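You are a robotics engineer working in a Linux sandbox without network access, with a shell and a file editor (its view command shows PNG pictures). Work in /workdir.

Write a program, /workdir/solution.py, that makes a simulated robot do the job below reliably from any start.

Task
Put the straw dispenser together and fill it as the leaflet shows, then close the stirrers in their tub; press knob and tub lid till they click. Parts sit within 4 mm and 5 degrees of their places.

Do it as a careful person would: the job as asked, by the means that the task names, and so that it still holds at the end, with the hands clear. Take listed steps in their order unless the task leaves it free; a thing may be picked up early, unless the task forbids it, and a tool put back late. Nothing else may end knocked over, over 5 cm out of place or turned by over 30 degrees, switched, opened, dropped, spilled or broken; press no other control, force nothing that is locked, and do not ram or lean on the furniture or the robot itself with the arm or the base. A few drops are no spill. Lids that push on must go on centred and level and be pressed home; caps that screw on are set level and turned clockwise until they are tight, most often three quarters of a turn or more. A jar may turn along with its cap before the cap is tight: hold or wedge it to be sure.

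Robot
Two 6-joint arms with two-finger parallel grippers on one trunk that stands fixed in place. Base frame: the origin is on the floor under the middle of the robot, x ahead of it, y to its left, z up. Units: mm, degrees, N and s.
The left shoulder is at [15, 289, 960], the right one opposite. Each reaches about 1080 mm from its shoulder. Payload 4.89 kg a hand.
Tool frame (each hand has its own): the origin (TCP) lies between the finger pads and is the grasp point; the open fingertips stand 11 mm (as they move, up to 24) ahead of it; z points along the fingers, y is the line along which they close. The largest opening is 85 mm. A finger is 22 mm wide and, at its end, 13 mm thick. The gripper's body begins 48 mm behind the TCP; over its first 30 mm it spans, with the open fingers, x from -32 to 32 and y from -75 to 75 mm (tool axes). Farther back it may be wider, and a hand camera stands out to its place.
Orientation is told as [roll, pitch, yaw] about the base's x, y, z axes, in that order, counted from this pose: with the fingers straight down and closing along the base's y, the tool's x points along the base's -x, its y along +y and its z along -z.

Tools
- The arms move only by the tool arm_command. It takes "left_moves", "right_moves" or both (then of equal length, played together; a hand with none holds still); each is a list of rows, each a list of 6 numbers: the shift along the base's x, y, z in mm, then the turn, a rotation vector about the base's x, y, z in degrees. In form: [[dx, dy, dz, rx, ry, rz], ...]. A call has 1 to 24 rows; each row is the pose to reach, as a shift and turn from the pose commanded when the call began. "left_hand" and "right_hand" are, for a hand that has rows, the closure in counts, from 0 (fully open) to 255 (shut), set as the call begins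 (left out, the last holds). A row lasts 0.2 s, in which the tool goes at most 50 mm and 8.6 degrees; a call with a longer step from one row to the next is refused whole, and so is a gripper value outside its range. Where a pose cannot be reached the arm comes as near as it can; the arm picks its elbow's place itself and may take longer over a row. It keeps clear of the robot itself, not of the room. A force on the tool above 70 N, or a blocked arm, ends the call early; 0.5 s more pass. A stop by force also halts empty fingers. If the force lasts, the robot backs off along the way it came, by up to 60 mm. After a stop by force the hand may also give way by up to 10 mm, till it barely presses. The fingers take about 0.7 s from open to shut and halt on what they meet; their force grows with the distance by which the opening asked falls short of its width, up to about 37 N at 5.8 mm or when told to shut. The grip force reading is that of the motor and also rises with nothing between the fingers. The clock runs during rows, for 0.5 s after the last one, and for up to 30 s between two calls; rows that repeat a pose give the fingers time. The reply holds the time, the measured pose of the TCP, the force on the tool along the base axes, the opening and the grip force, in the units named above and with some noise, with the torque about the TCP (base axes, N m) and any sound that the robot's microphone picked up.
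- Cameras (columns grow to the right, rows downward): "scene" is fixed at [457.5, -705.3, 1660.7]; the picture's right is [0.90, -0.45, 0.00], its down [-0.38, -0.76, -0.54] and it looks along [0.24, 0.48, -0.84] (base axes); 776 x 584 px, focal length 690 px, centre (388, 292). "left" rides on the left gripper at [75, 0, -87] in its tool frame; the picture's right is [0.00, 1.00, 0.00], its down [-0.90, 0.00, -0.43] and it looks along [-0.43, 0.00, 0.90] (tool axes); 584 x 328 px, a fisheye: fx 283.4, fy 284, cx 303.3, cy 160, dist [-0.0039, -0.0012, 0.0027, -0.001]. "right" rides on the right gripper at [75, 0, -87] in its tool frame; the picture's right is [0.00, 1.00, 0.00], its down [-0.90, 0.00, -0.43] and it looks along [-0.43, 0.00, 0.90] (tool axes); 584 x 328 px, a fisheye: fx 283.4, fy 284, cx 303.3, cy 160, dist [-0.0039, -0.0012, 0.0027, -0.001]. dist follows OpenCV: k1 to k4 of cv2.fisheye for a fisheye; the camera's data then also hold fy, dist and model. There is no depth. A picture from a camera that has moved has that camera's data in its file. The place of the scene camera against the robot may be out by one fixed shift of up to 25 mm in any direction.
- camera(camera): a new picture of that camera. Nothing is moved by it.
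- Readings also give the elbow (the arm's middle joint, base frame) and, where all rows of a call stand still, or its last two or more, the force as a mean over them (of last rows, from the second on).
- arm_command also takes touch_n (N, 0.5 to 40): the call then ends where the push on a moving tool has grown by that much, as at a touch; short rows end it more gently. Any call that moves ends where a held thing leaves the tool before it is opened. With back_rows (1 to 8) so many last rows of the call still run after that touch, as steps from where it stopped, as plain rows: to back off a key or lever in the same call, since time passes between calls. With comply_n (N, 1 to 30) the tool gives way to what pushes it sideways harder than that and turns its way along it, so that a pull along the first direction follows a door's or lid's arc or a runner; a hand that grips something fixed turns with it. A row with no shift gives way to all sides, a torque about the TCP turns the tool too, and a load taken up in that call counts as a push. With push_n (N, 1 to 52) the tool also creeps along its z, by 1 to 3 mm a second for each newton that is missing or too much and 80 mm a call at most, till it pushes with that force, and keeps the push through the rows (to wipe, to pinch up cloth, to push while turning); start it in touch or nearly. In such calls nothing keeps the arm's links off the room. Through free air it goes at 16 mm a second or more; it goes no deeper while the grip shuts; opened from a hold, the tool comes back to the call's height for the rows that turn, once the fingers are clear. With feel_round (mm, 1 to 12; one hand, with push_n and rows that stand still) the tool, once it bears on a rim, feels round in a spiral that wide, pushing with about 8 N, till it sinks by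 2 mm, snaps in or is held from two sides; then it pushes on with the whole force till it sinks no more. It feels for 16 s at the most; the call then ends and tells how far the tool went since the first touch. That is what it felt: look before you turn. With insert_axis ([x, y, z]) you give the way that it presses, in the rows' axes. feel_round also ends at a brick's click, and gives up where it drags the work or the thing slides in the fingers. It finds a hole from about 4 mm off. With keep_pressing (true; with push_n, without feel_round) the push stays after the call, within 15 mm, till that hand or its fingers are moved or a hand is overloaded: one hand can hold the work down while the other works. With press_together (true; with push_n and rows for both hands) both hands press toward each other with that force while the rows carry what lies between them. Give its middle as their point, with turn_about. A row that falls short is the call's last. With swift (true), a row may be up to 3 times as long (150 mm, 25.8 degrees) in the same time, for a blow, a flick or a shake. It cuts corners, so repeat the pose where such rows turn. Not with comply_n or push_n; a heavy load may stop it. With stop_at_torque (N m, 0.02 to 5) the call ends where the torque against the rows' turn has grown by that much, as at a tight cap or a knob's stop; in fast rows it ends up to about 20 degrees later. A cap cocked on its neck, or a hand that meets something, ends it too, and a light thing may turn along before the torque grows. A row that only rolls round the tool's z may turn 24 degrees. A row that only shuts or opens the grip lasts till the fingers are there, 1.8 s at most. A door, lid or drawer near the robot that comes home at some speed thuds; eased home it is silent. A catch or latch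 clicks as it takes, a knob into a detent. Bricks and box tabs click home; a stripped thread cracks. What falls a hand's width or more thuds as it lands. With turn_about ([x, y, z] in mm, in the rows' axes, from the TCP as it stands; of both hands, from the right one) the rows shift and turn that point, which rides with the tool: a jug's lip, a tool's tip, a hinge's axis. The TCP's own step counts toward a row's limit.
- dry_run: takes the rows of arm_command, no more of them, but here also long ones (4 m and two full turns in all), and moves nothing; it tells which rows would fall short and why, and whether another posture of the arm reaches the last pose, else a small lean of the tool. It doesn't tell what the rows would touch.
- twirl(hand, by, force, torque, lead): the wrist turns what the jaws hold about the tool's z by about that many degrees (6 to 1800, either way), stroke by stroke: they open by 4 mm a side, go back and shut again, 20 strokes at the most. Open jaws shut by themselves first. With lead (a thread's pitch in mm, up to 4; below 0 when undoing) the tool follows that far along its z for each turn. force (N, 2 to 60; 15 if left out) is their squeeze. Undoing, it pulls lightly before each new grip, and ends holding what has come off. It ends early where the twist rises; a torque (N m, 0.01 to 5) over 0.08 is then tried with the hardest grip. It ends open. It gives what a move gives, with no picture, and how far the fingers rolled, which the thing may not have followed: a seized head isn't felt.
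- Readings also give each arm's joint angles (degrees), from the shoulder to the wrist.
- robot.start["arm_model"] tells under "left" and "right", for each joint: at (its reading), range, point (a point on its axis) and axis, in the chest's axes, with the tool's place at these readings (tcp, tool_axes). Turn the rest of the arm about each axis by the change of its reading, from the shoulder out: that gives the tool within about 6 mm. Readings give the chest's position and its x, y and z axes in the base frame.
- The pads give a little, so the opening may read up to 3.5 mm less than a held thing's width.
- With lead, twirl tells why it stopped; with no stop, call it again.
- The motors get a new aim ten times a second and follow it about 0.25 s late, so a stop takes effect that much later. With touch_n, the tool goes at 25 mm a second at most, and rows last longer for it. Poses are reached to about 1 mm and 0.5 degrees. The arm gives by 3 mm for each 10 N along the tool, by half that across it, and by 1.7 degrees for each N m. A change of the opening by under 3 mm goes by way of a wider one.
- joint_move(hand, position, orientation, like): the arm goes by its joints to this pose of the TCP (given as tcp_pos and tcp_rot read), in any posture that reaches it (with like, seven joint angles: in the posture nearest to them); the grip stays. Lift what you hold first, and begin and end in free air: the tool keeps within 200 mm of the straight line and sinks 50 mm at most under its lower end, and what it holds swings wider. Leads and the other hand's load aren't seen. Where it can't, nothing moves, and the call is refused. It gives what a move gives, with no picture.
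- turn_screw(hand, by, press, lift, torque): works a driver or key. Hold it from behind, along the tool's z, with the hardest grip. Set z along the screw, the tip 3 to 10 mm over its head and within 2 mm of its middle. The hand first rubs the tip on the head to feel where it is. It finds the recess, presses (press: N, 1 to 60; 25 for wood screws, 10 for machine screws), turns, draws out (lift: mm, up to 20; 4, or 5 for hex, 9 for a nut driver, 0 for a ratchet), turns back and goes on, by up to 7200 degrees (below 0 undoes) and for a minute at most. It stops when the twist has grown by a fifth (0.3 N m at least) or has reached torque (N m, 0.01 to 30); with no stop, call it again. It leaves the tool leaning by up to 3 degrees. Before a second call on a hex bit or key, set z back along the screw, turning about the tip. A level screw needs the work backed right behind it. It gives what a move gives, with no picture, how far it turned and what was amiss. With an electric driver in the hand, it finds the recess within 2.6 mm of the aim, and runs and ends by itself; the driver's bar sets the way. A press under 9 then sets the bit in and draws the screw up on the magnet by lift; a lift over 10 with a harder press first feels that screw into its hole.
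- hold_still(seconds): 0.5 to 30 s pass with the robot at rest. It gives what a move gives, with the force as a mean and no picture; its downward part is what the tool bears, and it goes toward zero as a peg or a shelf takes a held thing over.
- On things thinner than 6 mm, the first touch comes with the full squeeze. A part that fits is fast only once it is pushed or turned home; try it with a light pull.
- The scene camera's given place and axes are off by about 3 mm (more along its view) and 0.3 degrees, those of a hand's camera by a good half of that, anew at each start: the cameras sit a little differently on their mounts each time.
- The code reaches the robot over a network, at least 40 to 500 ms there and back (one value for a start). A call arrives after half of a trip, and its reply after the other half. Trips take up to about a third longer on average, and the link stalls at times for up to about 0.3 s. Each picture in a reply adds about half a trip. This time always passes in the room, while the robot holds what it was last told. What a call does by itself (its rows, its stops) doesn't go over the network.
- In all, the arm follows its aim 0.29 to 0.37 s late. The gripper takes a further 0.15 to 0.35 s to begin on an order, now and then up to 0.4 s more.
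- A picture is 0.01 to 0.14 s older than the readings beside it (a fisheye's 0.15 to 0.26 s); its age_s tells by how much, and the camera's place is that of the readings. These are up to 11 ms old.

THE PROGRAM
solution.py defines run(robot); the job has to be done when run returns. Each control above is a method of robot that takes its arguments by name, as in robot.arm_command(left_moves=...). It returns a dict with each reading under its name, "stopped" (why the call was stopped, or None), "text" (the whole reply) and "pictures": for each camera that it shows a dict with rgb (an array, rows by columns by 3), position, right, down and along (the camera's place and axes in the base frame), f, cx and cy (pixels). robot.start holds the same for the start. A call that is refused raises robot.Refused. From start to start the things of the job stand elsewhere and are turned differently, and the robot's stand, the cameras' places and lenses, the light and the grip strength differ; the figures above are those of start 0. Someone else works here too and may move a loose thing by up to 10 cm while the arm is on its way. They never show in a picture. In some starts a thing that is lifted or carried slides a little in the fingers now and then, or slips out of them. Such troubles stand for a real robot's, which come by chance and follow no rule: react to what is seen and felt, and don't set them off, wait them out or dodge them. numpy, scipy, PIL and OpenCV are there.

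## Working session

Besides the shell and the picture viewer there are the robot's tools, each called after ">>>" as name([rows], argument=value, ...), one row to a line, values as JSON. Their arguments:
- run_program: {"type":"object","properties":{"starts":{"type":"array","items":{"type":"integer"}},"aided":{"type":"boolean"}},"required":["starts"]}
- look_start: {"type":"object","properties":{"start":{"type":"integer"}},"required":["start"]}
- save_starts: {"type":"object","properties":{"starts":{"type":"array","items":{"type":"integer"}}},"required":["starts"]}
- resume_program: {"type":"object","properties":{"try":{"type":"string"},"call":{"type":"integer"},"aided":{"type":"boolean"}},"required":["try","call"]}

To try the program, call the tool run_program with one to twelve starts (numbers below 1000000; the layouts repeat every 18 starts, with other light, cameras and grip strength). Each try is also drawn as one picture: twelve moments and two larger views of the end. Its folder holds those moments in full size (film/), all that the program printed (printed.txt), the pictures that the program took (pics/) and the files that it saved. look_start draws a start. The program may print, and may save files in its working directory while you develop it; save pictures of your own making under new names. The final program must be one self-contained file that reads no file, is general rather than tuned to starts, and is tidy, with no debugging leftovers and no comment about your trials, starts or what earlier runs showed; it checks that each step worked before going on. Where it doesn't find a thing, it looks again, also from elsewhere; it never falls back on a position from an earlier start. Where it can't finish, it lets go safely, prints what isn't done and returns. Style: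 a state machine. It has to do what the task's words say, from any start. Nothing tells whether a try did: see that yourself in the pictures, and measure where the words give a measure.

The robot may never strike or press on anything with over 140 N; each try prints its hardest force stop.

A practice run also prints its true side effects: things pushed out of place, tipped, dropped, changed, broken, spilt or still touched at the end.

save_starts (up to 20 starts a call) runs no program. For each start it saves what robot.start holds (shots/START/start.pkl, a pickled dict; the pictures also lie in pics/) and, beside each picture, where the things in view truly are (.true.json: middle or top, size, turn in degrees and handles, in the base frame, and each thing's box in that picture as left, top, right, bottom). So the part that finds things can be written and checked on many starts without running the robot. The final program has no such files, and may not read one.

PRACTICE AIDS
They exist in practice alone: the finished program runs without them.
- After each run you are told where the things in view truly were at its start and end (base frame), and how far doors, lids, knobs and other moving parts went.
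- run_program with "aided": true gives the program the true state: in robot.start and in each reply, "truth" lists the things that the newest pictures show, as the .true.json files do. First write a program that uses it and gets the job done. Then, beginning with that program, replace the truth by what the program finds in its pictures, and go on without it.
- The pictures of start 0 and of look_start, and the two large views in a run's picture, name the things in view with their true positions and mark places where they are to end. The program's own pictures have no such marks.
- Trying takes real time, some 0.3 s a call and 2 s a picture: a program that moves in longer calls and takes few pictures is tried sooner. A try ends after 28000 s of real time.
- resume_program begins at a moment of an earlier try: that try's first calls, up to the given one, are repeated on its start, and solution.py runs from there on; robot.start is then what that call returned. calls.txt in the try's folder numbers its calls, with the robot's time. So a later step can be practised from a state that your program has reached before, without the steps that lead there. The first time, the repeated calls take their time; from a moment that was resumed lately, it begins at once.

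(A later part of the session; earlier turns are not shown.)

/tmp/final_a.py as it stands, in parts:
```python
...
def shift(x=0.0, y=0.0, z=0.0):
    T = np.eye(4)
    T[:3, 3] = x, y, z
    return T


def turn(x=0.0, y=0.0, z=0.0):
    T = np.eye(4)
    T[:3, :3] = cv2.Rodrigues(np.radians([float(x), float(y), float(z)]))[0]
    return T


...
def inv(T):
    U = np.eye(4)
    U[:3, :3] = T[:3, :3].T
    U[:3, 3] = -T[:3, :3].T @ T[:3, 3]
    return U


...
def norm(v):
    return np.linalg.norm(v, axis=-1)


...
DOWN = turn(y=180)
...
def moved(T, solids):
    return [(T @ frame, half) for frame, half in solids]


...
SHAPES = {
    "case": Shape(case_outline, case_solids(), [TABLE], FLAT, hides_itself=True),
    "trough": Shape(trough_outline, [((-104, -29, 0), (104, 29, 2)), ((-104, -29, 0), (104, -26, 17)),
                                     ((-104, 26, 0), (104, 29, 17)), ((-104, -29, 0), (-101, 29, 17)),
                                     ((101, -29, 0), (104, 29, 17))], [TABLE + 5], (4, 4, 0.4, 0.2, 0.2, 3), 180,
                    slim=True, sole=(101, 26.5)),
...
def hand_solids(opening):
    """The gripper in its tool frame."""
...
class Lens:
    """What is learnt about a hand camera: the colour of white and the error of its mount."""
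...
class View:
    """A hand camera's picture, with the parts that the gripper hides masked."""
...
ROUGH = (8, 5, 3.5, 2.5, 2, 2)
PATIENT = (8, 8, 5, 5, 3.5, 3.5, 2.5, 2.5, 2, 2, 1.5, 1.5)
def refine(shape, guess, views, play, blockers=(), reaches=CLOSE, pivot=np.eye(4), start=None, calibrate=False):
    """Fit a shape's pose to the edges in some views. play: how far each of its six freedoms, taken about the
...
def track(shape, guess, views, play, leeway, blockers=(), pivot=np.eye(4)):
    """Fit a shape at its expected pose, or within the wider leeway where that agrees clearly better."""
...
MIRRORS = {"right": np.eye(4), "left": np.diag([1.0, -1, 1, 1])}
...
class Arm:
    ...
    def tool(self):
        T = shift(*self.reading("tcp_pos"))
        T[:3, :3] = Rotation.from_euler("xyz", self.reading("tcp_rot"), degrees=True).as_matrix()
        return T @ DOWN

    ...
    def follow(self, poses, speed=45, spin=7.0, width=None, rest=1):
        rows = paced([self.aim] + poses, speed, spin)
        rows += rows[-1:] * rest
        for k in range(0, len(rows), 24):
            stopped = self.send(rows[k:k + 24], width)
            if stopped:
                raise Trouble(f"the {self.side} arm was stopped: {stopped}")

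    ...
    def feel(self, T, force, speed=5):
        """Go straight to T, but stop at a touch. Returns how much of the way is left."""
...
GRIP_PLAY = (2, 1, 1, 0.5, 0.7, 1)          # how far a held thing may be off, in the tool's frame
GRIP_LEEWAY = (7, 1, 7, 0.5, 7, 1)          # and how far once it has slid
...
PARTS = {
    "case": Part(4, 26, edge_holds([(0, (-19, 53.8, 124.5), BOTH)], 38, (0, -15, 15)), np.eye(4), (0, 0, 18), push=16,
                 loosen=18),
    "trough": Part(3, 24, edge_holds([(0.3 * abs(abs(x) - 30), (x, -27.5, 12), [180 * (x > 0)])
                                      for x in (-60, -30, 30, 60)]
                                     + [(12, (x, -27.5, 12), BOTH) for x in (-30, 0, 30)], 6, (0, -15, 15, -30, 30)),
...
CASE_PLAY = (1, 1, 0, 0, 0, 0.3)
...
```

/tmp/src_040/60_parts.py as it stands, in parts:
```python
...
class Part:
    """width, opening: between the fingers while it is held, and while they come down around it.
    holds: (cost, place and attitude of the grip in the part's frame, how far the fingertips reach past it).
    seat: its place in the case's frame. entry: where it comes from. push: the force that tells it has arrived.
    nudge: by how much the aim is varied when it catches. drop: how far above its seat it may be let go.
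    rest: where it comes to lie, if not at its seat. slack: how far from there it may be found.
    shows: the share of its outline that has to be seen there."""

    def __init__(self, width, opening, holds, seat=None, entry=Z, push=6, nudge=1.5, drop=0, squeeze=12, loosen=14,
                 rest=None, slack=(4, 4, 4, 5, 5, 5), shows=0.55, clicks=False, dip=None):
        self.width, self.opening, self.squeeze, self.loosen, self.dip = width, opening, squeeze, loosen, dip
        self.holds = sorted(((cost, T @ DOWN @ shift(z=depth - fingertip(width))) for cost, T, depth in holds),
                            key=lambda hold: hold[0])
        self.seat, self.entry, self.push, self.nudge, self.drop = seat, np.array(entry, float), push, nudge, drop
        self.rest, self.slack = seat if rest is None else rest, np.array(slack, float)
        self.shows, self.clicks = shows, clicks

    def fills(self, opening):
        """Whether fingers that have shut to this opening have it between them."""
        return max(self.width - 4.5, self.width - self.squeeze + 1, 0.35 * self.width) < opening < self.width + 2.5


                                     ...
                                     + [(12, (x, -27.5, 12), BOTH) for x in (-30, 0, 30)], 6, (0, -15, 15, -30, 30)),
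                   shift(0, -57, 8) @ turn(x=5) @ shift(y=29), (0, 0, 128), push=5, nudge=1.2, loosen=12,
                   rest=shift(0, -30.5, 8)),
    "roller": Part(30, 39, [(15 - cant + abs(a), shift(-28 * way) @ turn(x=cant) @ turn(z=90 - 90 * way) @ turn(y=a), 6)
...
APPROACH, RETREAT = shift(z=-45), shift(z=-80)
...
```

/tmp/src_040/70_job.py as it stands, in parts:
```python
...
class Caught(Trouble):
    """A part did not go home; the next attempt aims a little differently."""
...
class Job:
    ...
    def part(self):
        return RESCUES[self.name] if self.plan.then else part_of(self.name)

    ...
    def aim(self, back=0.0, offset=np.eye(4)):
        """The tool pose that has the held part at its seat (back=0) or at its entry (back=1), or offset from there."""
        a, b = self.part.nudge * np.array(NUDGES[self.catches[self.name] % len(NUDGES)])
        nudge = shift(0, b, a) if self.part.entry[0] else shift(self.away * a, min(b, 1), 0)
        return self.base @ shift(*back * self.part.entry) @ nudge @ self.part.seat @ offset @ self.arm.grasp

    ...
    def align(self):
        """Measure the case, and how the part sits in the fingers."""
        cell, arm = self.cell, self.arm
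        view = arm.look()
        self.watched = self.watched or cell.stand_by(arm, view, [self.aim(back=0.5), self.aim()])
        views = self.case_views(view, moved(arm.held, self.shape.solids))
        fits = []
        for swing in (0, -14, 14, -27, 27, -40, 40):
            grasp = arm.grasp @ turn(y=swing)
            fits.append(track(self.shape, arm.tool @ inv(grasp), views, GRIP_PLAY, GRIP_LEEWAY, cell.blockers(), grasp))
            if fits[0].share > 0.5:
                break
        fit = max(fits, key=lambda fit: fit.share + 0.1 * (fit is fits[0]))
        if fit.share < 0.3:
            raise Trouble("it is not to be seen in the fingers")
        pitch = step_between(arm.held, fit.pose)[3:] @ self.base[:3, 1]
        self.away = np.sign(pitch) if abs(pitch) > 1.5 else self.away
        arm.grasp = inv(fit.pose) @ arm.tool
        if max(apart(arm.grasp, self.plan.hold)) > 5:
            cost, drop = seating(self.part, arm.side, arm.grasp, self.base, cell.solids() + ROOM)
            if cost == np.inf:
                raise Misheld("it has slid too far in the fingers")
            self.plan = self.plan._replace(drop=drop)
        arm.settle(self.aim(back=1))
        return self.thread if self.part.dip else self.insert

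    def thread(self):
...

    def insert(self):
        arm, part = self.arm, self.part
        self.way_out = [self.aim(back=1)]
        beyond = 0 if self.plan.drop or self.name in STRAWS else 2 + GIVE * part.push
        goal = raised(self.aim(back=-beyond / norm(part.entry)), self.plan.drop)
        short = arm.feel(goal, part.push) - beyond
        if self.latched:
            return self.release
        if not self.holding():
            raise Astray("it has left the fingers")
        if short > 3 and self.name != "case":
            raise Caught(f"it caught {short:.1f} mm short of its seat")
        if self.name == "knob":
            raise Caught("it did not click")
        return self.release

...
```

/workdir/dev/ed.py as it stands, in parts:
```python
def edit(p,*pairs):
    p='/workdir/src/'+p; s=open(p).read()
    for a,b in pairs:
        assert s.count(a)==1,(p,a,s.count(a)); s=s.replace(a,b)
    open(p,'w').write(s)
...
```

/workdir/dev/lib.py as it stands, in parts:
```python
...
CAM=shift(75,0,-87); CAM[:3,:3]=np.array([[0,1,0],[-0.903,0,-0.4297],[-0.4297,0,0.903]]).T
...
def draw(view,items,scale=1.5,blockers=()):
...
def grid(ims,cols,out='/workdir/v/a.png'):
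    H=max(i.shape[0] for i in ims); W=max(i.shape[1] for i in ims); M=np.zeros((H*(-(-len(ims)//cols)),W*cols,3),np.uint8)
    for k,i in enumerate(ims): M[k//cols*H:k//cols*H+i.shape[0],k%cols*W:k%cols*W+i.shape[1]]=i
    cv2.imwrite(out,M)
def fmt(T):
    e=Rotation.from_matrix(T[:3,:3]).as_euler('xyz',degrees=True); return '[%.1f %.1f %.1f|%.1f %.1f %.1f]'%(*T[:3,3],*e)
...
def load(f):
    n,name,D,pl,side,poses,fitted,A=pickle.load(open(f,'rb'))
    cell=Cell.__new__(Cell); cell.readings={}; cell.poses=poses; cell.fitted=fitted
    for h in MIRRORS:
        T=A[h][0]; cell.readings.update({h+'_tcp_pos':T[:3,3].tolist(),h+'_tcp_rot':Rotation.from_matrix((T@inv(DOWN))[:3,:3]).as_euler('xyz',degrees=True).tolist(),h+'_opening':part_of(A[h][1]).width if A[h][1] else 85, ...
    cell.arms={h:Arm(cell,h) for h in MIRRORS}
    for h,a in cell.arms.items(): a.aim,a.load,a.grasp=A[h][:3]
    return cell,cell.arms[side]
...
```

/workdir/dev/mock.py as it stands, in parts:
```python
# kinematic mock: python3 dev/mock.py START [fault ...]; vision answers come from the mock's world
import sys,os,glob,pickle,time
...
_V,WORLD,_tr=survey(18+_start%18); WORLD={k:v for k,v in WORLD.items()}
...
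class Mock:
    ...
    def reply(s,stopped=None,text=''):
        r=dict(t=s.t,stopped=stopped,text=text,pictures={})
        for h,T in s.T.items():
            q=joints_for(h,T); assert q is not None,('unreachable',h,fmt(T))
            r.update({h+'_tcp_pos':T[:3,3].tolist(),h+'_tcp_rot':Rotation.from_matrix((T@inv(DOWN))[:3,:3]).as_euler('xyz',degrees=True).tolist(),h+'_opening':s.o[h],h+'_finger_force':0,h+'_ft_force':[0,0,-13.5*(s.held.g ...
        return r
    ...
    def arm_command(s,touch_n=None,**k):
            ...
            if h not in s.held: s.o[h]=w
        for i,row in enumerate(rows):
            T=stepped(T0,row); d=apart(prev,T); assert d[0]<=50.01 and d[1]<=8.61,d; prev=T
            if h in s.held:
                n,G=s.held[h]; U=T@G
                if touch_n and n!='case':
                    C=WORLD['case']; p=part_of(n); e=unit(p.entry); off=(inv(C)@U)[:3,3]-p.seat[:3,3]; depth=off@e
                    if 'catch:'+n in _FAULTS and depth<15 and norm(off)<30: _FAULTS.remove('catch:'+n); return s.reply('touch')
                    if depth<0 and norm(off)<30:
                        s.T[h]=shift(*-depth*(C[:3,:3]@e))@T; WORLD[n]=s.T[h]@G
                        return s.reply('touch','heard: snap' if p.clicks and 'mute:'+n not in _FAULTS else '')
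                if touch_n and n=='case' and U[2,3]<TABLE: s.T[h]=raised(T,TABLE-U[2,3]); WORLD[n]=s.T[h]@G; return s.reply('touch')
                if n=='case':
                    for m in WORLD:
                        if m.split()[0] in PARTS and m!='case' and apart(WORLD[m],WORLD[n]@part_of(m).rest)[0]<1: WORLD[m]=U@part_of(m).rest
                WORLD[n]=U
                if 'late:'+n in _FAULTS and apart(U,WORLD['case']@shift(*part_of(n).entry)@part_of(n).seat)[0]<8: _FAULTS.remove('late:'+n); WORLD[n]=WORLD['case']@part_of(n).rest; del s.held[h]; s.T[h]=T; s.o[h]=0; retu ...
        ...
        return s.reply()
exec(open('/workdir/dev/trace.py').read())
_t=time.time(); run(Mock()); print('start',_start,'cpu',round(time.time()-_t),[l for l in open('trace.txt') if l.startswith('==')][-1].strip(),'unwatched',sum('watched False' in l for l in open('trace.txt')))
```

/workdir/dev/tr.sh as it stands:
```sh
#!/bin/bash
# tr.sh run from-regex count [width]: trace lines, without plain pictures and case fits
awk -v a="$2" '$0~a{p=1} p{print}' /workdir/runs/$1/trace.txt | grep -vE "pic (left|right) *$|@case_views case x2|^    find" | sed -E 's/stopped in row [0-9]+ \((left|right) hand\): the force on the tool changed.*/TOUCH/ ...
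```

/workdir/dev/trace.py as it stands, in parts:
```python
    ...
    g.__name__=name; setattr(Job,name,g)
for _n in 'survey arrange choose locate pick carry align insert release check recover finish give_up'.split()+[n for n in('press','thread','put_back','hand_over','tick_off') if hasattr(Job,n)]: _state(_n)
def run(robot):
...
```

```bash
cd /workdir; ls runs | tail -4; diff <(cat src/*.py) /tmp/final_a.py && echo src-is-final_a; for s in 1001 1006; do echo "#### $s"; dev/tr.sh 042_start$s '== locate trough' 32 150; done
```

```text
041_start1011
042_start1001
042_start1006
042_start1011
src-is-final_a
#### 1001
== locate trough n35 t94
 37 pic right T-lying [ 0.3 -3.2 8. ] yaw 1 tilt 3
 locate trough x2 d[0.3 -3.9 -0.6|-0.1 -0.2 0.3] share 0.93
 plan right 24 [-30.0 -27.5 30.4|0.0 0 0.0] 0 
== pick trough n39 t104
 40 t110 r16 [-97.7 -423.2 81.3|1.3 2.7 -4.7] F[-0.6 0.7 -0.1] M[1 0 2] o24.3 g0.2
 41 pic right T-lying [0. 0.7 8.6] yaw 0 tilt 3
 pick trough x1 d[1.7 -0.5 0|0 0 0.2] share 0.83
 pick trough x3 d[-0.1 -0.2 -0.4|0 -0.2 0.1] share 0.81
 42 t112 r3 [-97.7 -423.2 81.3|1.3 2.7 -4.8] F[ 0.4 -0.1 -0. ] M[ 0 0 -2] o24.3 g0.0
 43 t115 r12T [-99.3 -421.5 36.9|1.3 2.7 -4.7] F[ 0.2 0.1 -0. ] M[-1 -4 3] o24.3 g0.1
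 44 t117 r3 [-100.3 -421.7 36.6|1.3 2.7 -4.3] F[ 0.7 -0.1 -0.1] M[0 0 0] o2.9 g33.6
 45 t119 r7 [-69.4 -396.4 39.6|1.2 2.7 -4.2] F[ 0.5 -1. -0.7] M[-2 4 0] o2.9 g33.8
== carry trough n45 t119
 46 t124 r18 [0.2 -26.6 138.4|5.0 0.1 -0.1] F[-0.1 -0.1 -0.3] M[ 0 0 -1] o2.9 g34.2
== align trough n46 t124
 47 pic right T-inhand [0.4 0.4 8.6] yaw -0 tilt 5
 48 t129 l16 [-26.3 111.3 232.2|0 -45.9 -79.0] F[-0.1 0.7 0.3] M[ 3 1 -2] o85.3 g0.0
 49 pic left T-inhand [0.4 0.5 8.5] yaw -0 tilt 5
 50 t134 r3 [0.1 -27.6 139.1|5.0 0.1 -0.2] F[ 0.2 -0.2 -1.2] M[ 0 -2 -3] o2.9 g34.1
 slid [0.5 -0.4 0.1|-0.1 -0.1 0.6] obs [-26.9 111.8 232.3|0 -45.9 -79.0]
== insert trough n50 t134
 51 t139 r24T [0.5 -28.3 21.6|5.1 0.1 -0.2] F[ 0.7 0.3 -1.4] M[-4 0 1] o2.9 g34.4
 52 t141 r5T [1.5 -28.4 10.0|5.0 0 -0.2] F[-1. 1. 0.2] M[ 2 -5 0] o2.9 g33.9 TOUCH
== release trough n52 t141
 53 t143 r3 [1.4 -28.3 9.9|5.0 0 -0.2] F[-0.9 -0.7 0.3] M[ 3 1 -1] o15.0 g0.2
 54 t146 r13T [-28.1 -67.7 38.3|5.0 0.0 0.5] F[-0.2 0.9 0.3] M[ 5 0 -4] o15.4 g1.4 TOUCH
 55 t147 r2 [-29.1 -63.3 38.5|4.9 0.0 0.5] F[ 0.3 -0.8 -0.3] M[-3 3 -2] o14.4 g0.1
 56 t149 r7 [-28.6 -66.7 83.2|4.9 0.0 0.5] F[0.6 0. 0.2] M[ 2 -1 -3] o14.4 g0.0
== check trough n56 t149
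 57 pic right T-case [ 1.5 -31.3 16. ] yaw -0 tilt 0
 tracked [0.3 -0.7 0.6|-2.9 -0.3 -0.3] 0.96
#### 1006
== locate trough n58 t157
 60 pic right T-lying [5.6 2.4 9.5] yaw -180 tilt 3
 locate trough x2 d[3.2 2.2 0.8|0.3 -0.2 -0.1] share 0.95
 plan right 40 [-60.0 -27.5 30.4|0.0 0 0.0] 0 
== pick trough n62 t166
 63 t173 r16 [235.5 261.8 84.0|-0.9 3.3 75.8] F[ 0. -0.4 0.1] M[-1 0 -2] o24.0 g0.1
 64 pic right T-lying [2.5 0.2 8.7] yaw -180 tilt 3
 pick trough x1 d[0 0.1 0.0|0 0.0 0] share 0.87
 pick trough x3 d[0.3 0.1 0|-0.1 0.1 0] share 0.84
 65 t175 r3 [236.3 262.3 84.2|-0.9 3.3 75.3] F[0.1 0.4 0.5] M[4 1 0] o24.0 g0.0
 66 t177 r3 [235.2 261.7 85.9|-0.9 3.3 75.3] F[ 0.2 0. -0.9] M[ 1 -2 0] o24.0 g0.0
 67 t178 r3 [236.2 262.4 85.6|-0.9 3.3 75.8] F[0.1 0. 0.2] M[0 1 1] o24.0 g0.0
 68 t182 r12T [236.6 259.9 40.3|-0.9 3.3 75.8] F[-0.1 0.2 0.3] M[ 1 5 -2] o24.0 g0.1
 69 t184 r3 [236.6 260.2 39.7|-0.9 3.3 75.8] F[-1.1 0.4 -0. ] M[-1 -1 0] o2.7 g38.0
 70 t186 r7 [224.3 322.0 42.0|-0.9 3.3 75.8] F[ 0.2 -0.3 -1. ] M[-7 3 2] o2.7 g37.6
== carry trough n70 t186
 71 t191 r20 [-0.6 -26.9 138.5|5.0 -0.1 0.2] F[ 0.3 -0.8 0.7] M[-4 2 0] o2.7 g37.4
== align trough n71 t191
 72 pic right T-inhand [-1.8 0.2 8.6] yaw 0 tilt 5
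 73 t197 l18 [-194.5 21.7 256.6|-0.2 -45.9 -14.3] F[-0.2 -0.7 -0.2] M[-2 1 -3] o85.4 g0.1
 74 pic left T-inhand [-1.8 -0. 8.6] yaw 0 tilt 5
 75 t202 r3 [-0.8 -26.9 138.3|5.3 0.1 0.0] F[-0.7 0.3 -1.2] M[ 0 3 -1] o2.7 g37.8
 76 t204 r3 [-0.2 -27.8 138.2|4.8 -0.1 0.0] F[-0. 0.6 -1.2] M[-1 4 3] o2.7 g38.4
 slid [1.6 -0.5 0.7|-0.3 0.2 0] obs [-195.0 22.5 256.6|-0.2 -45.9 -14.5]
== insert trough n76 t204
 77 t209 r24T [0.8 -27.7 21.0|4.8 -0.1 0.0] F[-0. 0.9 -0.3] M[-3 4 5] o2.7 g37.6
 78 t211 r5T [0.3 -27.4 10.1|4.8 0.0 0.0] F[0.6 0.5 1.3] M[ 0 8 -4] o2.7 g37.9 TOUCH
== release trough n78 t211
 79 t213 r2 [1.8 -26.2 10.8|4.8 -0.1 0.0] F[-0.4 0.3 -1. ] M[-1 6 1] o2.7 g37.3
 80 t216 r3 [1.3 -26.8 10.6|4.8 -0.1 0.0] F[-0. 0.3 -0.3] M[ 3 -3 -3] o15.2 g0.2
 81 t220 r15T [-56.8 -68.1 39.4|4.6 -0.3 0] F[-0.9 2.6 0.9] M[ 3 -4 0] o15.1 g0.9
 82 t221 r2 [-57.0 -64.3 38.2|4.5 -0.3 0] F[-0.3 -1.2 0.2] M[-1 -3 0] o14.8 g0.0
```

```bash
cd /workdir; sed -n 28,66p runs/041_start1001/calls.txt | cut -c1-110; ls runs/041_start1001/pics | head -8; ls runs/041_start1001/pics | wc -l; cat runs/041_start1001/pics/$(ls runs/041_start1001/pics | grep json | sed -n 6p) | head -c 700
```

```text
28 74.1 s camera
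29 81.2 s arm_command
30 86.0 s arm_command
31 86.1 s camera
32 88.4 s arm_command
33 88.5 s camera
34 92.4 s arm_command
35 92.4 s camera
36 100.3 s arm_command
37 100.4 s camera
38 102.4 s arm_command
39 102.5 s camera
40 109.4 s arm_command
41 109.5 s camera
42 111.0 s arm_command
43 114.1 s arm_command
44 115.8 s arm_command
45 117.9 s arm_command
46 122.3 s arm_command
47 122.4 s camera
48 127.0 s arm_command
49 127.0 s camera
50 130.6 s arm_command
51 136.1 s arm_command
52 137.6 s arm_command
53 138.7 s arm_command
54 140.3 s arm_command
55 143.5 s arm_command
56 144.6 s arm_command
57 146.7 s arm_command
58 146.7 s camera
59 146.9 s camera
60 153.6 s arm_command
61 156.9 s arm_command
62 157.0 s camera
63 159.0 s arm_command
64 159.1 s camera
65 166.9 s arm_command
66 167.0 s camera
000_left.json
000_left.png
000_right.json
000_right.png
000_scene.json
000_scene.png
004_right.json
004_right.png
238
{"position": [698.6, -380.4, 1136.9], "right": [-0.0046, 1.0, -0.0], "down": [0.7006, 0.0032, 0.7135], "along": [0.7135, 0.0032, -0.7006], "f": 283.4, "cx": 303.3, "cy": 160.0, "fy": 284.0, "dist": [-0.0039, -0.0012, 0.0027, -0.001], "model": "fisheye", "age_s": 0.184}
```

```bash
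cd /workdir; dev/tr.sh 042_start1001 '== tick_off roller' 26 170; grep -nE "^== (arrange|choose)|plan " runs/042_start1001/trace.txt | head -24; grep -A3 -m1 "find case" runs/042_start1001/trace.txt | cut -c1-200; grep -m1 "find knob" runs/042_start1001/trace.txt
```

```text
== tick_off roller n87 t212
!! TROUBLE no hand can take it to its seat
== recover knob n87 t212
 90 pic right T-lying [ 2.2 -0.2 2.4] yaw 89 tilt 90
== arrange knob n116 t260
 plan right 18 [-19.0 53.8 110.9|0.0 0 0.0] 0 
== locate case n116 t260
 118 pic right T-lying [-42.7 -0.1 62. ] yaw -0 tilt 0
 locate case x2 d[0.0 0.3 0|0 0.0 -0.1] share 0.81
 plan right 18 [-19.0 53.8 110.9|0.0 0 0.0] 0 
== pick case n120 t295
 121 t301 r16 [-19.3 53.9 156.5|-0.1 0 0] F[ 0.3 -0.4 -0.4] M[0 1 1] o25.9 g0.1
 122 pic right T-lying [-42.7 -0.5 62. ] yaw -0 tilt 0
 pick case x1 d[-0.1 0.6 0|0 0.0 -0.1] share 0.81
 pick case x3 d[-0.1 0.2 0|0 0.0 0] share 0.71
 123 t303 r3 [-19.1 54.0 155.6|-0.1 0 0] F[0.1 0.2 0.4] M[-2 -1 1] o25.9 g0.1
 124 t306 r12T [-18.8 54.1 111.1|-0.1 0 0] F[-0.4 0.3 0.7] M[-2 4 0] o25.9 g0.0
 125 t308 r3 [-19.0 55.0 110.9|0.1 0 0.1] F[-0.4 3.4 -0.2] M[ 4 -14 9] o3.9 g36.3
 126 t310 r5 [651.3 -71.7 757.3|0.2 0.3 34.2] F[ -0.7 0.1 -14.9] M[42 33 -3] o3.9 g36.3
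== carry case n126 t310
 127 t316 r24 [553.9 -126.9 777.3|0.2 0.0 -51.1] F[ -0.6 0.2 -14.5] M[ 34 -37 3] o3.9 g35.7
 128 t319 r11 [527.5 -121.1 757.3|0.1 0.0 -77.7] F[ 0.2 -0.1 -15.1] M[ 15 -51 -1] o3.9 g36.1
== insert case n128 t319
 129 t321 r8T [526.8 -121.0 740.9|-0.7 0.0 -77.7] F[ -0.5 -0.7 -12. ] M[ 20 -47 2] o3.9 g35.9 TOUCH
== release case n129 t321
 130 t322 r2 [528.3 -121.8 741.5|-1.0 -0.2 -77.2] F[ 0.2 -0.6 -14.5] M[ 12 -52 -1] o3.9 g36.1
25:== arrange trough n22 t33 cpu148
26:== choose trough n22 t33 cpu265
32:    plan right 24 [-30.0 -27.5 30.4|0.0 -0.0 0.0] 0  
33:== choose trough n28 t74 cpu269
39:    plan right 24 [-30.0 -27.5 30.4|0.0 -0.0 0.0] 0  
40:== choose trough n35 t94 cpu273
41:    plan right 24 [-30.0 -27.5 30.4|0.0 -0.0 0.0] 0  
47:    plan right 24 [-30.0 -27.5 30.4|0.0 -0.0 0.0] 0  
80:== choose roller n58 t149 cpu284
81:    plan right 80 [-28.0 -2.5 17.5|8.0 0.0 -0.0] 22  
87:    plan right 70 [-28.0 -4.6 17.1|15.0 0.0 -0.0] 20  
126:== choose knob n87 t212 cpu294
153:== arrange knob n116 t260 cpu388
154:== choose case n116 t260 cpu404
155:    plan right 18 [-19.0 53.8 110.9|0.0 -0.0 0.0] 0  
160:    plan right 18 [-19.0 53.8 110.9|0.0 -0.0 0.0] 0  
188:== choose knob n138 t336 cpu410
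189:    plan right 31 [7.1 0.0 19.4|0.0 12.0 0.0] 0  
195:    plan right 33 [7.1 0.0 19.4|0.0 12.0 0.0] 0  
220:== choose window n156 t378 cpu415
221:    plan left 15 [-25.0 0.0 83.9|0.0 -0.0 0.0] 0  
227:    plan left 15 [-25.0 0.0 83.9|0.0 -0.0 0.0] 0  
265:== choose straw 1 n184 t442 cpu429
266:    plan right 29 [15.0 -0.0 19.5|0.0 -0.0 180.0] 0  
    find case [652.4 -70.2 740.0|0.0 0.0 34.6]0.85 [482.1 146.5 740.0|-0.0 0.0 90.0]0.27
    find leaflet [817.1 -13.4 740.0|-0.0 0.0 2.6]0.84 [1064.3 -63.6 740.0|-0.0 -0.0 3.1]0.42
    find straw [527.9 -423.3 744.2|-0.0 -1.3 92.3]0.90 [554.5 -403.2 763.9|0.0 -0.8 92.3]0.76 [616.5 -400.5 762.9|0.0 -0.6 92.0]0.76 [585.6 -402.2 763.1|0.0 -1.2 92.3]0.76
    find roller [658.9 -393.0 760.8|0.0 -0.2 -88.0]0.80 [819.3 -448.6 755.3|-0.1 2.8 29.5]0.53
    find knob [477.1 -404.8 762.6|0.0 -0.1 -87.4]0.67 [527.3 -486.9 763.4|0.0 2.9 -178.0]0.42
```

```bash
cd /workdir; for r in 041_start1001 041_start1006; do echo $r; ls runs/$r/pics | grep png | sed 's/.png//' | tr '\n' ' ' | cut -c1-620; echo; done; grep camera runs/041_start1001/calls.txt | cut -d' ' -f1 | tr '\n' ' ' | cut -c1-200;  echo; grep camera runs/041_start1006/calls.txt | cut -d' ' -f1 | tr '\n' ' ' | cut -c1-200
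```

```text
041_start1001
000_left 000_right 000_scene 004_right 006_right 009_right 011_right 013_right 018_left 020_left 023_left 025_left 027_left 031_left 033_left 036_left 040_right 043_right 045_right 048_right 050_right 053_right 061_right 063_left 075_right 076_left 080_right 082_right 085_right 094_right 097_left 109_right 110_left 114_right 116_right 118_right 120_right 122_right 126_left 128_left 130_left 132_left 135_left 138_right 140_right 142_right 145_right 147_right 149_right 164_right 166_right 168_right 171_right 173_right 175_right 183_right 185_left 194_left 196_left 198_left 205_left 207_right 218_left 219_right 223_

041_start1006
000_left 000_right 000_scene 004_right 006_right 009_right 011_right 014_right 018_left 020_left 023_left 025_left 028_left 031_left 033_left 036_left 040_right 043_right 045_right 048_right 050_right 053_right 067_right 069_right 072_right 074_right 077_right 079_right 087_right 089_left 095_right 096_left 103_right 104_left 109_right 110_left 115_right 116_left 129_right 131_right 133_right 140_right 142_left 154_right 155_left 158_right 161_right 163_right 170_right 172_left 182_right 183_left 187_right 189_right 191_right 193_right 196_right 203_right 205_left 210_right 211_left 217_right 218_left 226_left 22

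3 5 7 9 11 14 16 18 20 22 24 26 28 31 33 35 37 39 41 47 49 58 59 62 64 66 74 76 86 87 90 92 94 96 98 101 103 105 107 109 112 114 116 118 120 122 135 137 139 141 143 145 152 154 162 164 166 172 174 184

3 5 7 9 11 14 16 18 20 22 24 26 28 31 33 35 37 39 41 52 54 56 58 60 62 68 70 75 76 82 83 87 88 92 93 104 106 108 114 116 126 127 130 132 134 140 142 151 152 155 157 159 161 163 170 172 176 177 183 184
```

```bash
cd /workdir; cat >> dev/lib.py <<'E'
def plain(run):
    """camera call number -> (side, picture) of a run without trace"""
    ns=[int(l.split()[0]) for l in open(f'/workdir/runs/{run}/calls.txt') if 'camera' in l]
    F=[f for f in sorted(glob.glob(f'/workdir/runs/{run}/pics/*.png'),key=lambda f:int(os.path.basename(f).split('_')[0])) if '/000_' not in f]
    return dict(zip(ns,F))
def pview(f,lenses,opening=85):
    P=json.load(open(f[:-4]+'.json')); P['rgb']=np.array(Image.open(f).convert('RGB')); G=shift(*P['position']); G[:3,:3]=np.c_[P['right'],P['down'],P['along']]
    return View(P,lenses['left' if 'left' in f else 'right'],G@inv(CAM),opening)
E
cat > dev/q.py <<'E'
exec(open('/workdir/dev/lib.py').read())
P=plain('041_start1001'); L={s:Lens() for s in MIRRORS}; sh=SHAPES['case']; tr=SHAPES['trough']
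for n in (3,14): pview(P[n],L)
C=shift(652.4,-70.2,740)@turn(z=34.6)
for ns in ((24,26,28),(31,33,35)):
    V=[pview(P[n],L) for n in ns]; C=refine(sh,C,V,sh.play,(),ROUGH).pose; f=refine(sh,C,V,sh.play,(),PATIENT,calibrate=True); C=f.pose; print(fmt(C),f.share)
print(L['left'].mount,L['right'].mount)
ims=[]
V=[pview(P[47],L,3),pview(P[49],L)]
hold=shift(-30,-27.5,30.4)@DOWN; T=V[0].tool@inv(hold); print('believed',fmt(inv(C)@T))
V[1].others=moved(V[0].tool,hand_solids(3))
f=track(tr,T,V,GRIP_PLAY,GRIP_LEEWAY,moved(C,sh.solids),hold); print('in hand',fmt(inv(C)@f.pose),f.share)
ims+=[draw(v,[(tr,f.pose)],1.3,moved(C,sh.solids)) for v in V]
rest=C@PARTS['trough'].rest
for ns in ((58,59),(86,87),(120,122)):
    V=[pview(P[n],L) for n in ns]; s=np.array([4,4,0.4,.2,.2,3.])
    f=track(tr,rest,V,0.3*s,s,moved(C,sh.solids)); print(ns,fmt(inv(rest)@f.pose),f.share)
    if ns[0]==58: ims+=[draw(v,[(tr,f.pose)],1.3,moved(C,sh.solids)) for v in V]
grid(ims,2)
E
OMP_NUM_THREADS=1 python dev/q.py
```

```text
[652.0 -70.8 740.0|-0.0 0.0 34.3] 0.8542377165349525
[651.3 -71.1 740.0|0.0 -0.0 34.3] 0.8417854717790938
[-0.02 -1.02  2.1   0.06 -0.18  0.15] [-0.85  0.54 -3.22 -0.13 -0.25 -0.  ]
believed [-0.2 -26.5 139.3|5.1 -0.0 0.0]
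in hand [-0.4 -26.2 139.3|5.5 0.1 0.2] 0.8544755554464495
(58, 59) [7.2 -1.4 0.2|-0.1 -0.0 -0.2] 0.6949136237248155
(86, 87) [1.4 -1.4 0.0|0.0 -0.0 0.3] 0.3512317502912131
(120, 122) [4.6 -1.4 -0.1|-0.0 -0.1 0.1] 0.8959007126021399
```

View /workdir/v/a.png

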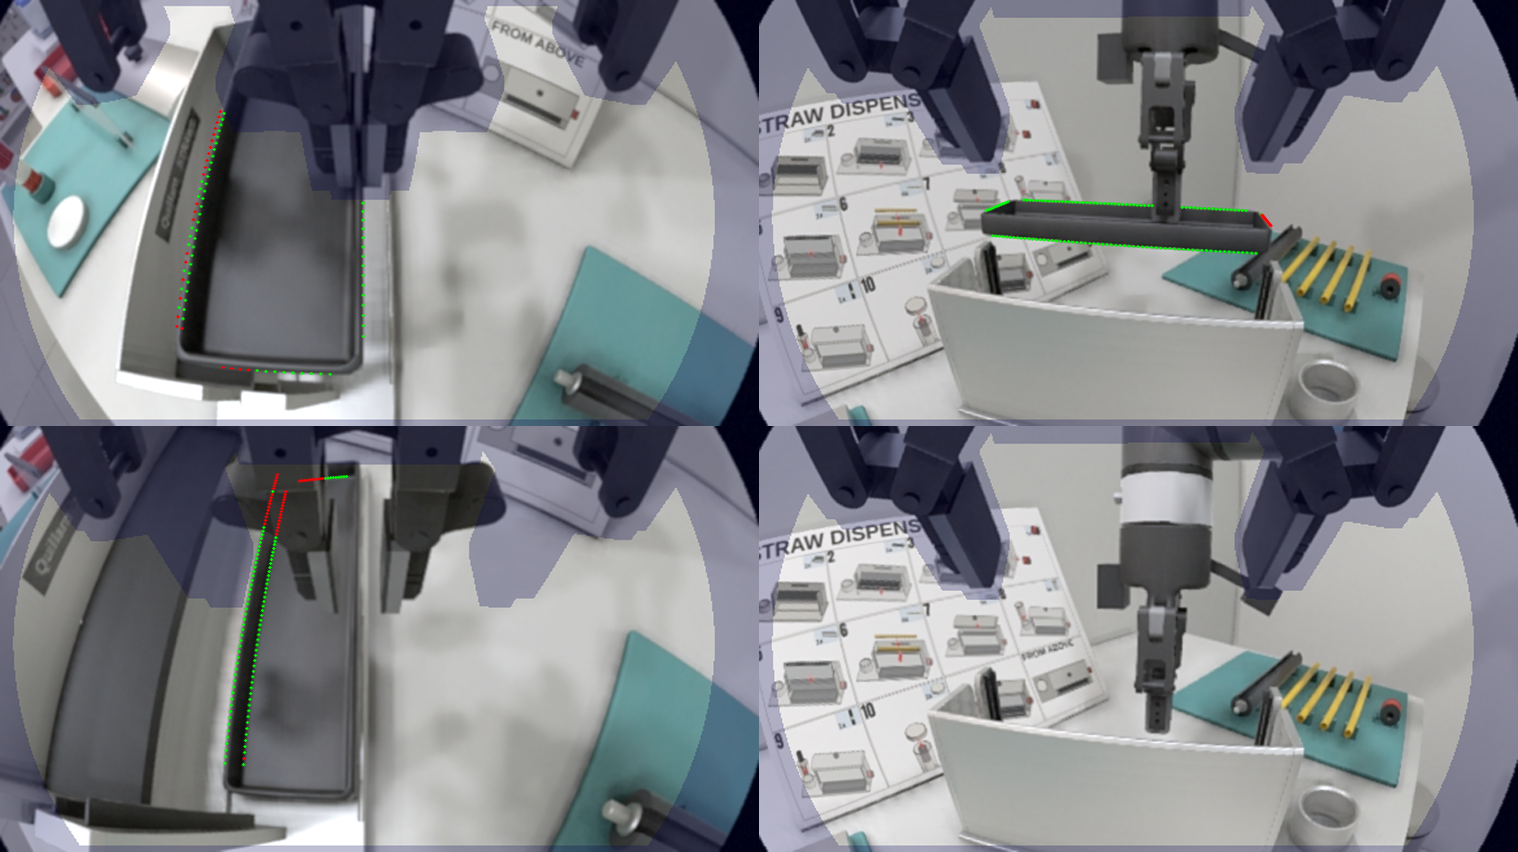

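```bash
cd /workdir; cat > dev/q.py <<'E'
exec(open('/workdir/dev/lib.py').read())
P=plain('041_start1006'); L={s:Lens() for s in MIRRORS}; sh=SHAPES['case']; tr=SHAPES['trough']
for n in (3,14): pview(P[n],L)
C=shift(768,-48,740)@turn(z=-178)@shift(43,0)
for ns in ((24,26,28),(31,33,35)):
    V=[pview(P[n],L) for n in ns]; C=refine(sh,C,V,sh.play,(),ROUGH).pose; f=refine(sh,C,V,sh.play,(),PATIENT,calibrate=True); C=f.pose; print(fmt(C),f.share)
print(L['left'].mount,L['right'].mount)
C=shift(648,-25,740)@turn(z=-91)@shift(43,0); V=[pview(P[n],L) for n in (52,54,56)]; C=refine(sh,C,V,sh.play,(),ROUGH).pose; f=refine(sh,C,V,sh.play,(),PATIENT); C=f.pose; print(fmt(C),f.share)
ims=[]; bl=moved(C,sh.solids); hold=shift(-60,-27.5,30.4)@DOWN
for a,b in ((68,70),(75,76),(82,83),(87,88),(92,93),(114,116)):
    V=[pview(P[a],L,3),pview(P[b],L)]; V[1].others=moved(V[0].tool,hand_solids(3))
    T=V[0].tool@inv(hold); f=track(tr,T,V,GRIP_PLAY,GRIP_LEEWAY,bl,hold); print(a,'tool',fmt(inv(C)@V[0].tool@DOWN),'fit',fmt(inv(C)@f.pose),'%.2f'%f.share, 'case',fmt(inv(C)@refine(sh,C,V,CASE_PLAY,moved(f.pose,tr.solids),ROUGH).pose))
    if a in(68,92): ims+=[draw(v,[(tr,f.pose)],1.3,bl) for v in V]
grid(ims,2)
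E
OMP_NUM_THREADS=1 python dev/q.py
```

```text
[725.8 -50.5 740.0|0.0 0.0 -178.4] 0.8115138452991383
[725.5 -49.9 740.0|0.0 0.0 -178.4] 0.8314108422475319
[ 2.15  1.43 -4.74 -0.02  0.02 -0.04] [-2.44  0.58  4.16  0.09  0.19  0.07]
[648.7 -71.2 740.0|-0.0 -0.0 -90.1] 0.602190499438132
68 tool [-57.5 -58.6 167.8|4.9 -0.0 -0.1] fit [0.6 -28.5 137.3|4.9 0.7 0.1] 0.75 case [1.2 0.1 -0.0|0.0 -0.0 -0.2]
75 tool [-58.8 -57.6 168.2|5.0 -1.1 -0.1] fit [-0.3 -27.3 137.9|5.3 0.6 0.1] 0.71 case [1.6 0.2 -0.0|0.0 -0.0 -0.2]
82 tool [-59.8 -57.7 167.9|4.5 -2.0 -0.1] fit [-1.4 -27.8 137.7|5.4 0.3 0.1] 0.81 case [1.5 0.1 -0.0|0.0 -0.0 -0.2]
87 tool [-60.5 -56.9 169.2|4.1 -2.2 -0.1] fit [-1.8 -27.2 138.7|5.0 0.4 0.1] 0.82 case [1.2 0.2 -0.0|0.0 -0.0 -0.2]
92 tool [-61.4 -60.1 170.8|3.6 -2.5 -0.6] fit [-2.6 -31.1 139.6|4.6 1.0 -0.2] 0.81 case [1.8 0.2 0.0|0.0 0.0 -0.2]
114 tool [-56.3 -57.2 166.0|5.0 0.0 -0.0] fit [2.3 -27.1 137.1|5.4 0.3 0.0] 0.74 case [0.9 0.2 -0.0|0.0 -0.0 -0.3]
```

View /workdir/v/a.png

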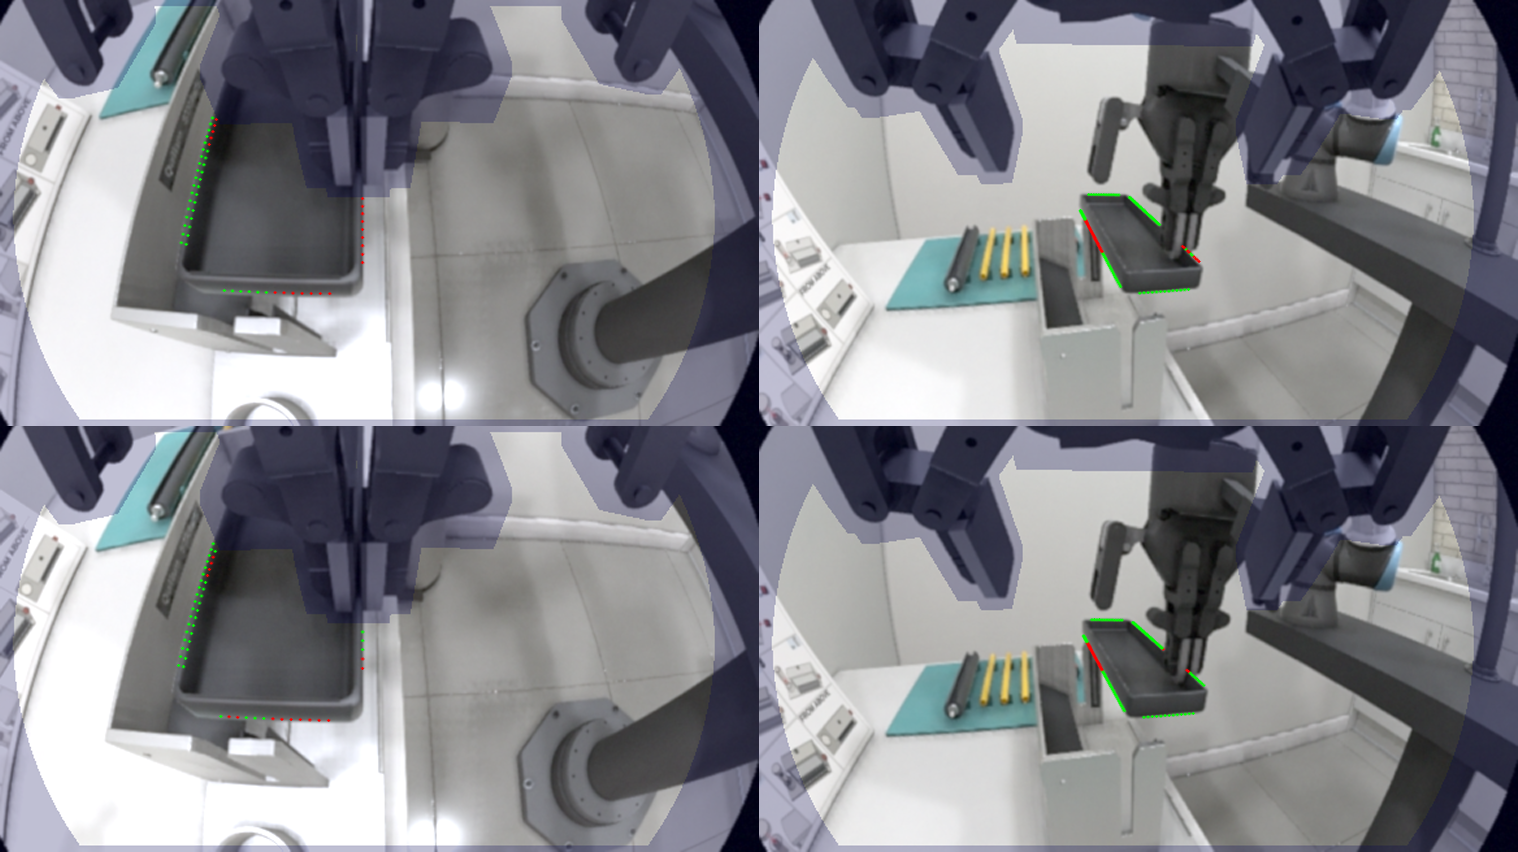

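```bash
cd /workdir; python - <<'E'
exec(open('dev/ed.py').read())
edit('70_job.py',
('''        return self.thread if self.part.dip else self.insert
''','''        return self.thread if self.part.dip else self.centre if self.part.room else self.insert
'''),
('''    def insert(self):
''','''    def centre(self):
        """Where the seat leaves room at both ends: just over it, feel for the side away from the hand, and go back."""
        arm, room, hover = self.arm, self.part.room, shift(z=3)
        self.way_out = [self.aim(back=1)]
        if arm.feel(self.aim(offset=hover), self.part.push) > 3:
            raise Caught("it caught on the way in")
        self.way_out.insert(0, arm.aim)
        side = 1 if (arm.grasp @ APPROACH)[0, 3] < 0 else -1
        off = room - arm.feel(self.aim(offset=hover @ shift(2 * side * room)), 2.5, 0.5)
        if abs(off) > room - 2:
            raise Caught("the side of the case is not where it should be")
        arm.grasp = shift(side * off) @ arm.grasp
        arm.follow([self.aim(offset=hover)], 2)
        return self.insert

    def insert(self):
'''))
edit('60_parts.py',
('''    shows: the share of its outline that has to be seen there."""
''','''    shows: the share of its outline that has to be seen there. room: its play at each end, if nothing guides it."""
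'''),
('shows=0.55, clicks=False, dip=None):','shows=0.55, clicks=False, dip=None, room=0):'),
('        self.shows, self.clicks = shows, clicks','        self.shows, self.clicks, self.room = shows, clicks, room'),
('''push=5, nudge=1.2, loosen=12,
                   rest=shift(0, -30.5, 8)),''','''push=5, nudge=(3.5, 1.2), loosen=12,
                   rest=shift(0, -30.5, 8), room=8),'''))
s=open('dev/mock.py').read()
s=s.replace("""                    if depth<0 and norm(off)<30:""","""                    if n=='trough' and abs(off[0])>8 and norm(off)<20: s.T[h]=T; WORLD[n]=U; return s.reply('touch')
                    if depth<0 and norm(off)<30:""")
open('dev/mock.py','w').write(s)
s=open('dev/trace.py').read().replace("('press','thread',","('press','centre','thread',"); open('dev/trace.py','w').write(s)
E
awk 'length>120' src/*.py; export OMP_NUM_THREADS=1; (python dev/mock.py 13 catch:trough; grep -A22 "== centre" /tmp/mock13/trace.txt | head -40 | cut -c1-110); dev/tr.sh 042_start1011 '== pick roller' 20 150
```

```text
trough, centre: it caught on the way in
The dispenser is put together and filled, and the stirrer tub is closed.
start 13 cpu 62 == finish end n303 t535 cpu60 unwatched 0
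== centre trough n51 t84 cpu20
  52 t89 r24T [-0.0 -28.3 27.9|5.0 0.0 0.0] F[0. 0. 0.] M[0 0 0] o3 g0
!! TROUBLE it caught on the way in
== recover trough n52 t89 cpu20
  53 t93 r16 [-0.0 -28.1 138.5|5.0 0.0 0.0] F[0. 0. 0.] M[0 0 0] o3 g0
== carry trough n53 t93 cpu20
== align trough n53 t93 cpu20
  54 pic right 
  55 pic left 
    refine@case_views case x2 d[0.0 0.0 0.0|0.0 0.0 0.0] share 0.87 merit 50
  56 t94 r3 [3.5 -28.1 138.5|5.0 0.0 0.0] F[0. 0. 0.] M[0 0 0] o3 g0
    slid [-0.0 0.0 0.0|-0.0 0.0 -0.0] watched True obs [-112.5 52.9 232.9|0.0 -46.0 -36.0]
== centre trough n56 t94 cpu20
  57 t100 r24T [3.5 -28.4 23.1|5.0 0.0 0.0] F[0. 0. 0.] M[0 0 0] o3 g0
  58 t102 r4T [3.5 -28.4 13.5|5.0 0.0 0.0] F[0. 0. 0.] M[0 0 0] o3 g0
  59 t107 r24T [8.3 -28.4 13.5|5.0 0.0 0.0] F[0. 0. 0.] M[0 0 0] o3 g0
  60 t109 r6 [3.5 -28.4 13.5|5.0 0.0 0.0] F[0. 0. 0.] M[0 0 0] o3 g0
== insert trough n60 t109 cpu20
  61 t110 r4T [3.5 -28.2 10.5|5.0 0.0 0.0] F[0. 0. 0.] M[0 0 0] o3 g0
== release trough n61 t110 cpu20
  62 t112 r3 [3.5 -28.2 10.5|5.0 0.0 0.0] F[0. 0. 0.] M[0 0 0] o15.0 g0
  63 t115 r13T [-29.7 -69.2 38.4|5.0 0.0 0.0] F[0. 0. 0.] M[0 0 0] o15.0 g0
  64 t116 r2 [-29.7 -65.2 38.4|5.0 0.0 0.0] F[0. 0. 0.] M[0 0 0] o15.0 g0
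  65 t118 r7 [-29.7 -69.1 83.2|5.0 0.0 0.0] F[0. 0. 0.] M[0 0 0] o15.0 g0
== check trough n65 t118 cpu21
  66 pic right 
  67 pic left 
    refine@case_views case x2 d[0.0 0.0 0.0|0.0 0.0 0.0] share 0.87 merit 50
    tracked [0.0 0.0 0.0|0.0 0.0 0.0] 0.87
== tick_off trough n67 t118 cpu21
== choose roller n67 t118 cpu21
    plan right 68 [-28.0 -4.6 17.1|15.0 0.0 -0.0] 20  
== locate roller n67 t118 cpu22
  70 pic right 
  72 pic right 
== pick roller n85 t219
 86 t227 r15 [254.3 35.5 84.0|-7.8 -0.1 -10.6] F[ 0.7 -0.3 0.2] M[2 0 0] o39.1 g0.1
 87 pic right T-lying [-4.2 -1.2 4.2] yaw -90 tilt 90
 pick roller x1 d[1.6 0.2 0.1|0 -0.1 0.1] share 0.93
 pick roller x3 d[1.6 0.2 -0.9|0 0.1 0] share 0.62
 88 t229 r3 [252.9 35.8 83.0|-8.2 0.2 -10.1] F[0.5 0.3 0. ] M[2 2 0] o39.1 g0.1
 89 t232 r12T [251.7 30.0 38.1|-8.2 0.2 -10.1] F[-0. -0.8 -0.2] M[ 6 -2 -4] o39.1 g0.2
 90 t234 r3 [251.7 29.9 38.3|-8.2 0.2 -10.1] F[-0.1 0.1 0.4] M[ 3 4 -1] o29.8 g28.8
 91 t236 r7 [278.2 22.2 56.1|0.2 -0.3 169.9] F[-0.1 0.1 -1. ] M[-3 1 -4] o29.8 g28.7
== carry roller n91 t236
 92 t242 r24 [85.9 43.4 156.0|-6.4 2.1 -61.6] F[ 0.2 0.4 -0.3] M[-4 1 -1] o29.8 g28.6
 93 t245 r13 [0.4 -0.6 144.9|0 -0.3 0.1] F[ 0.6 -0.4 -0.1] M[-2 -3 -1] o29.8 g29.1
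== align roller n93 t245
 94 pic right T-inhand [-5.9 -1.1 6.1] yaw -89 tilt 90
 95 t250 l17 [-121.3 58.8 231.5|0.3 -46.0 -25.4] F[0.4 0.3 0.9] M[0 0 4] o85.3 g0.0
 96 pic left T-inhand [-5.8 -1.3 6. ] yaw -89 tilt 90
!! TROUBLE it has slid too far in the fingers
== recover roller n96 t250
 97 t257 l17 [-637.9 -164.1 320.8|0 -0.1 -20.0] F[ 0.3 -0.8 -0.3] M[-4 -1 0] o85.3 g0.0
 98 t262 r24 [215.6 47.6 173.9|-5.5 -2.6 -141.9] F[-0.4 -1.6 -1.5] M[-1 1 1] o29.8 g29.1
```

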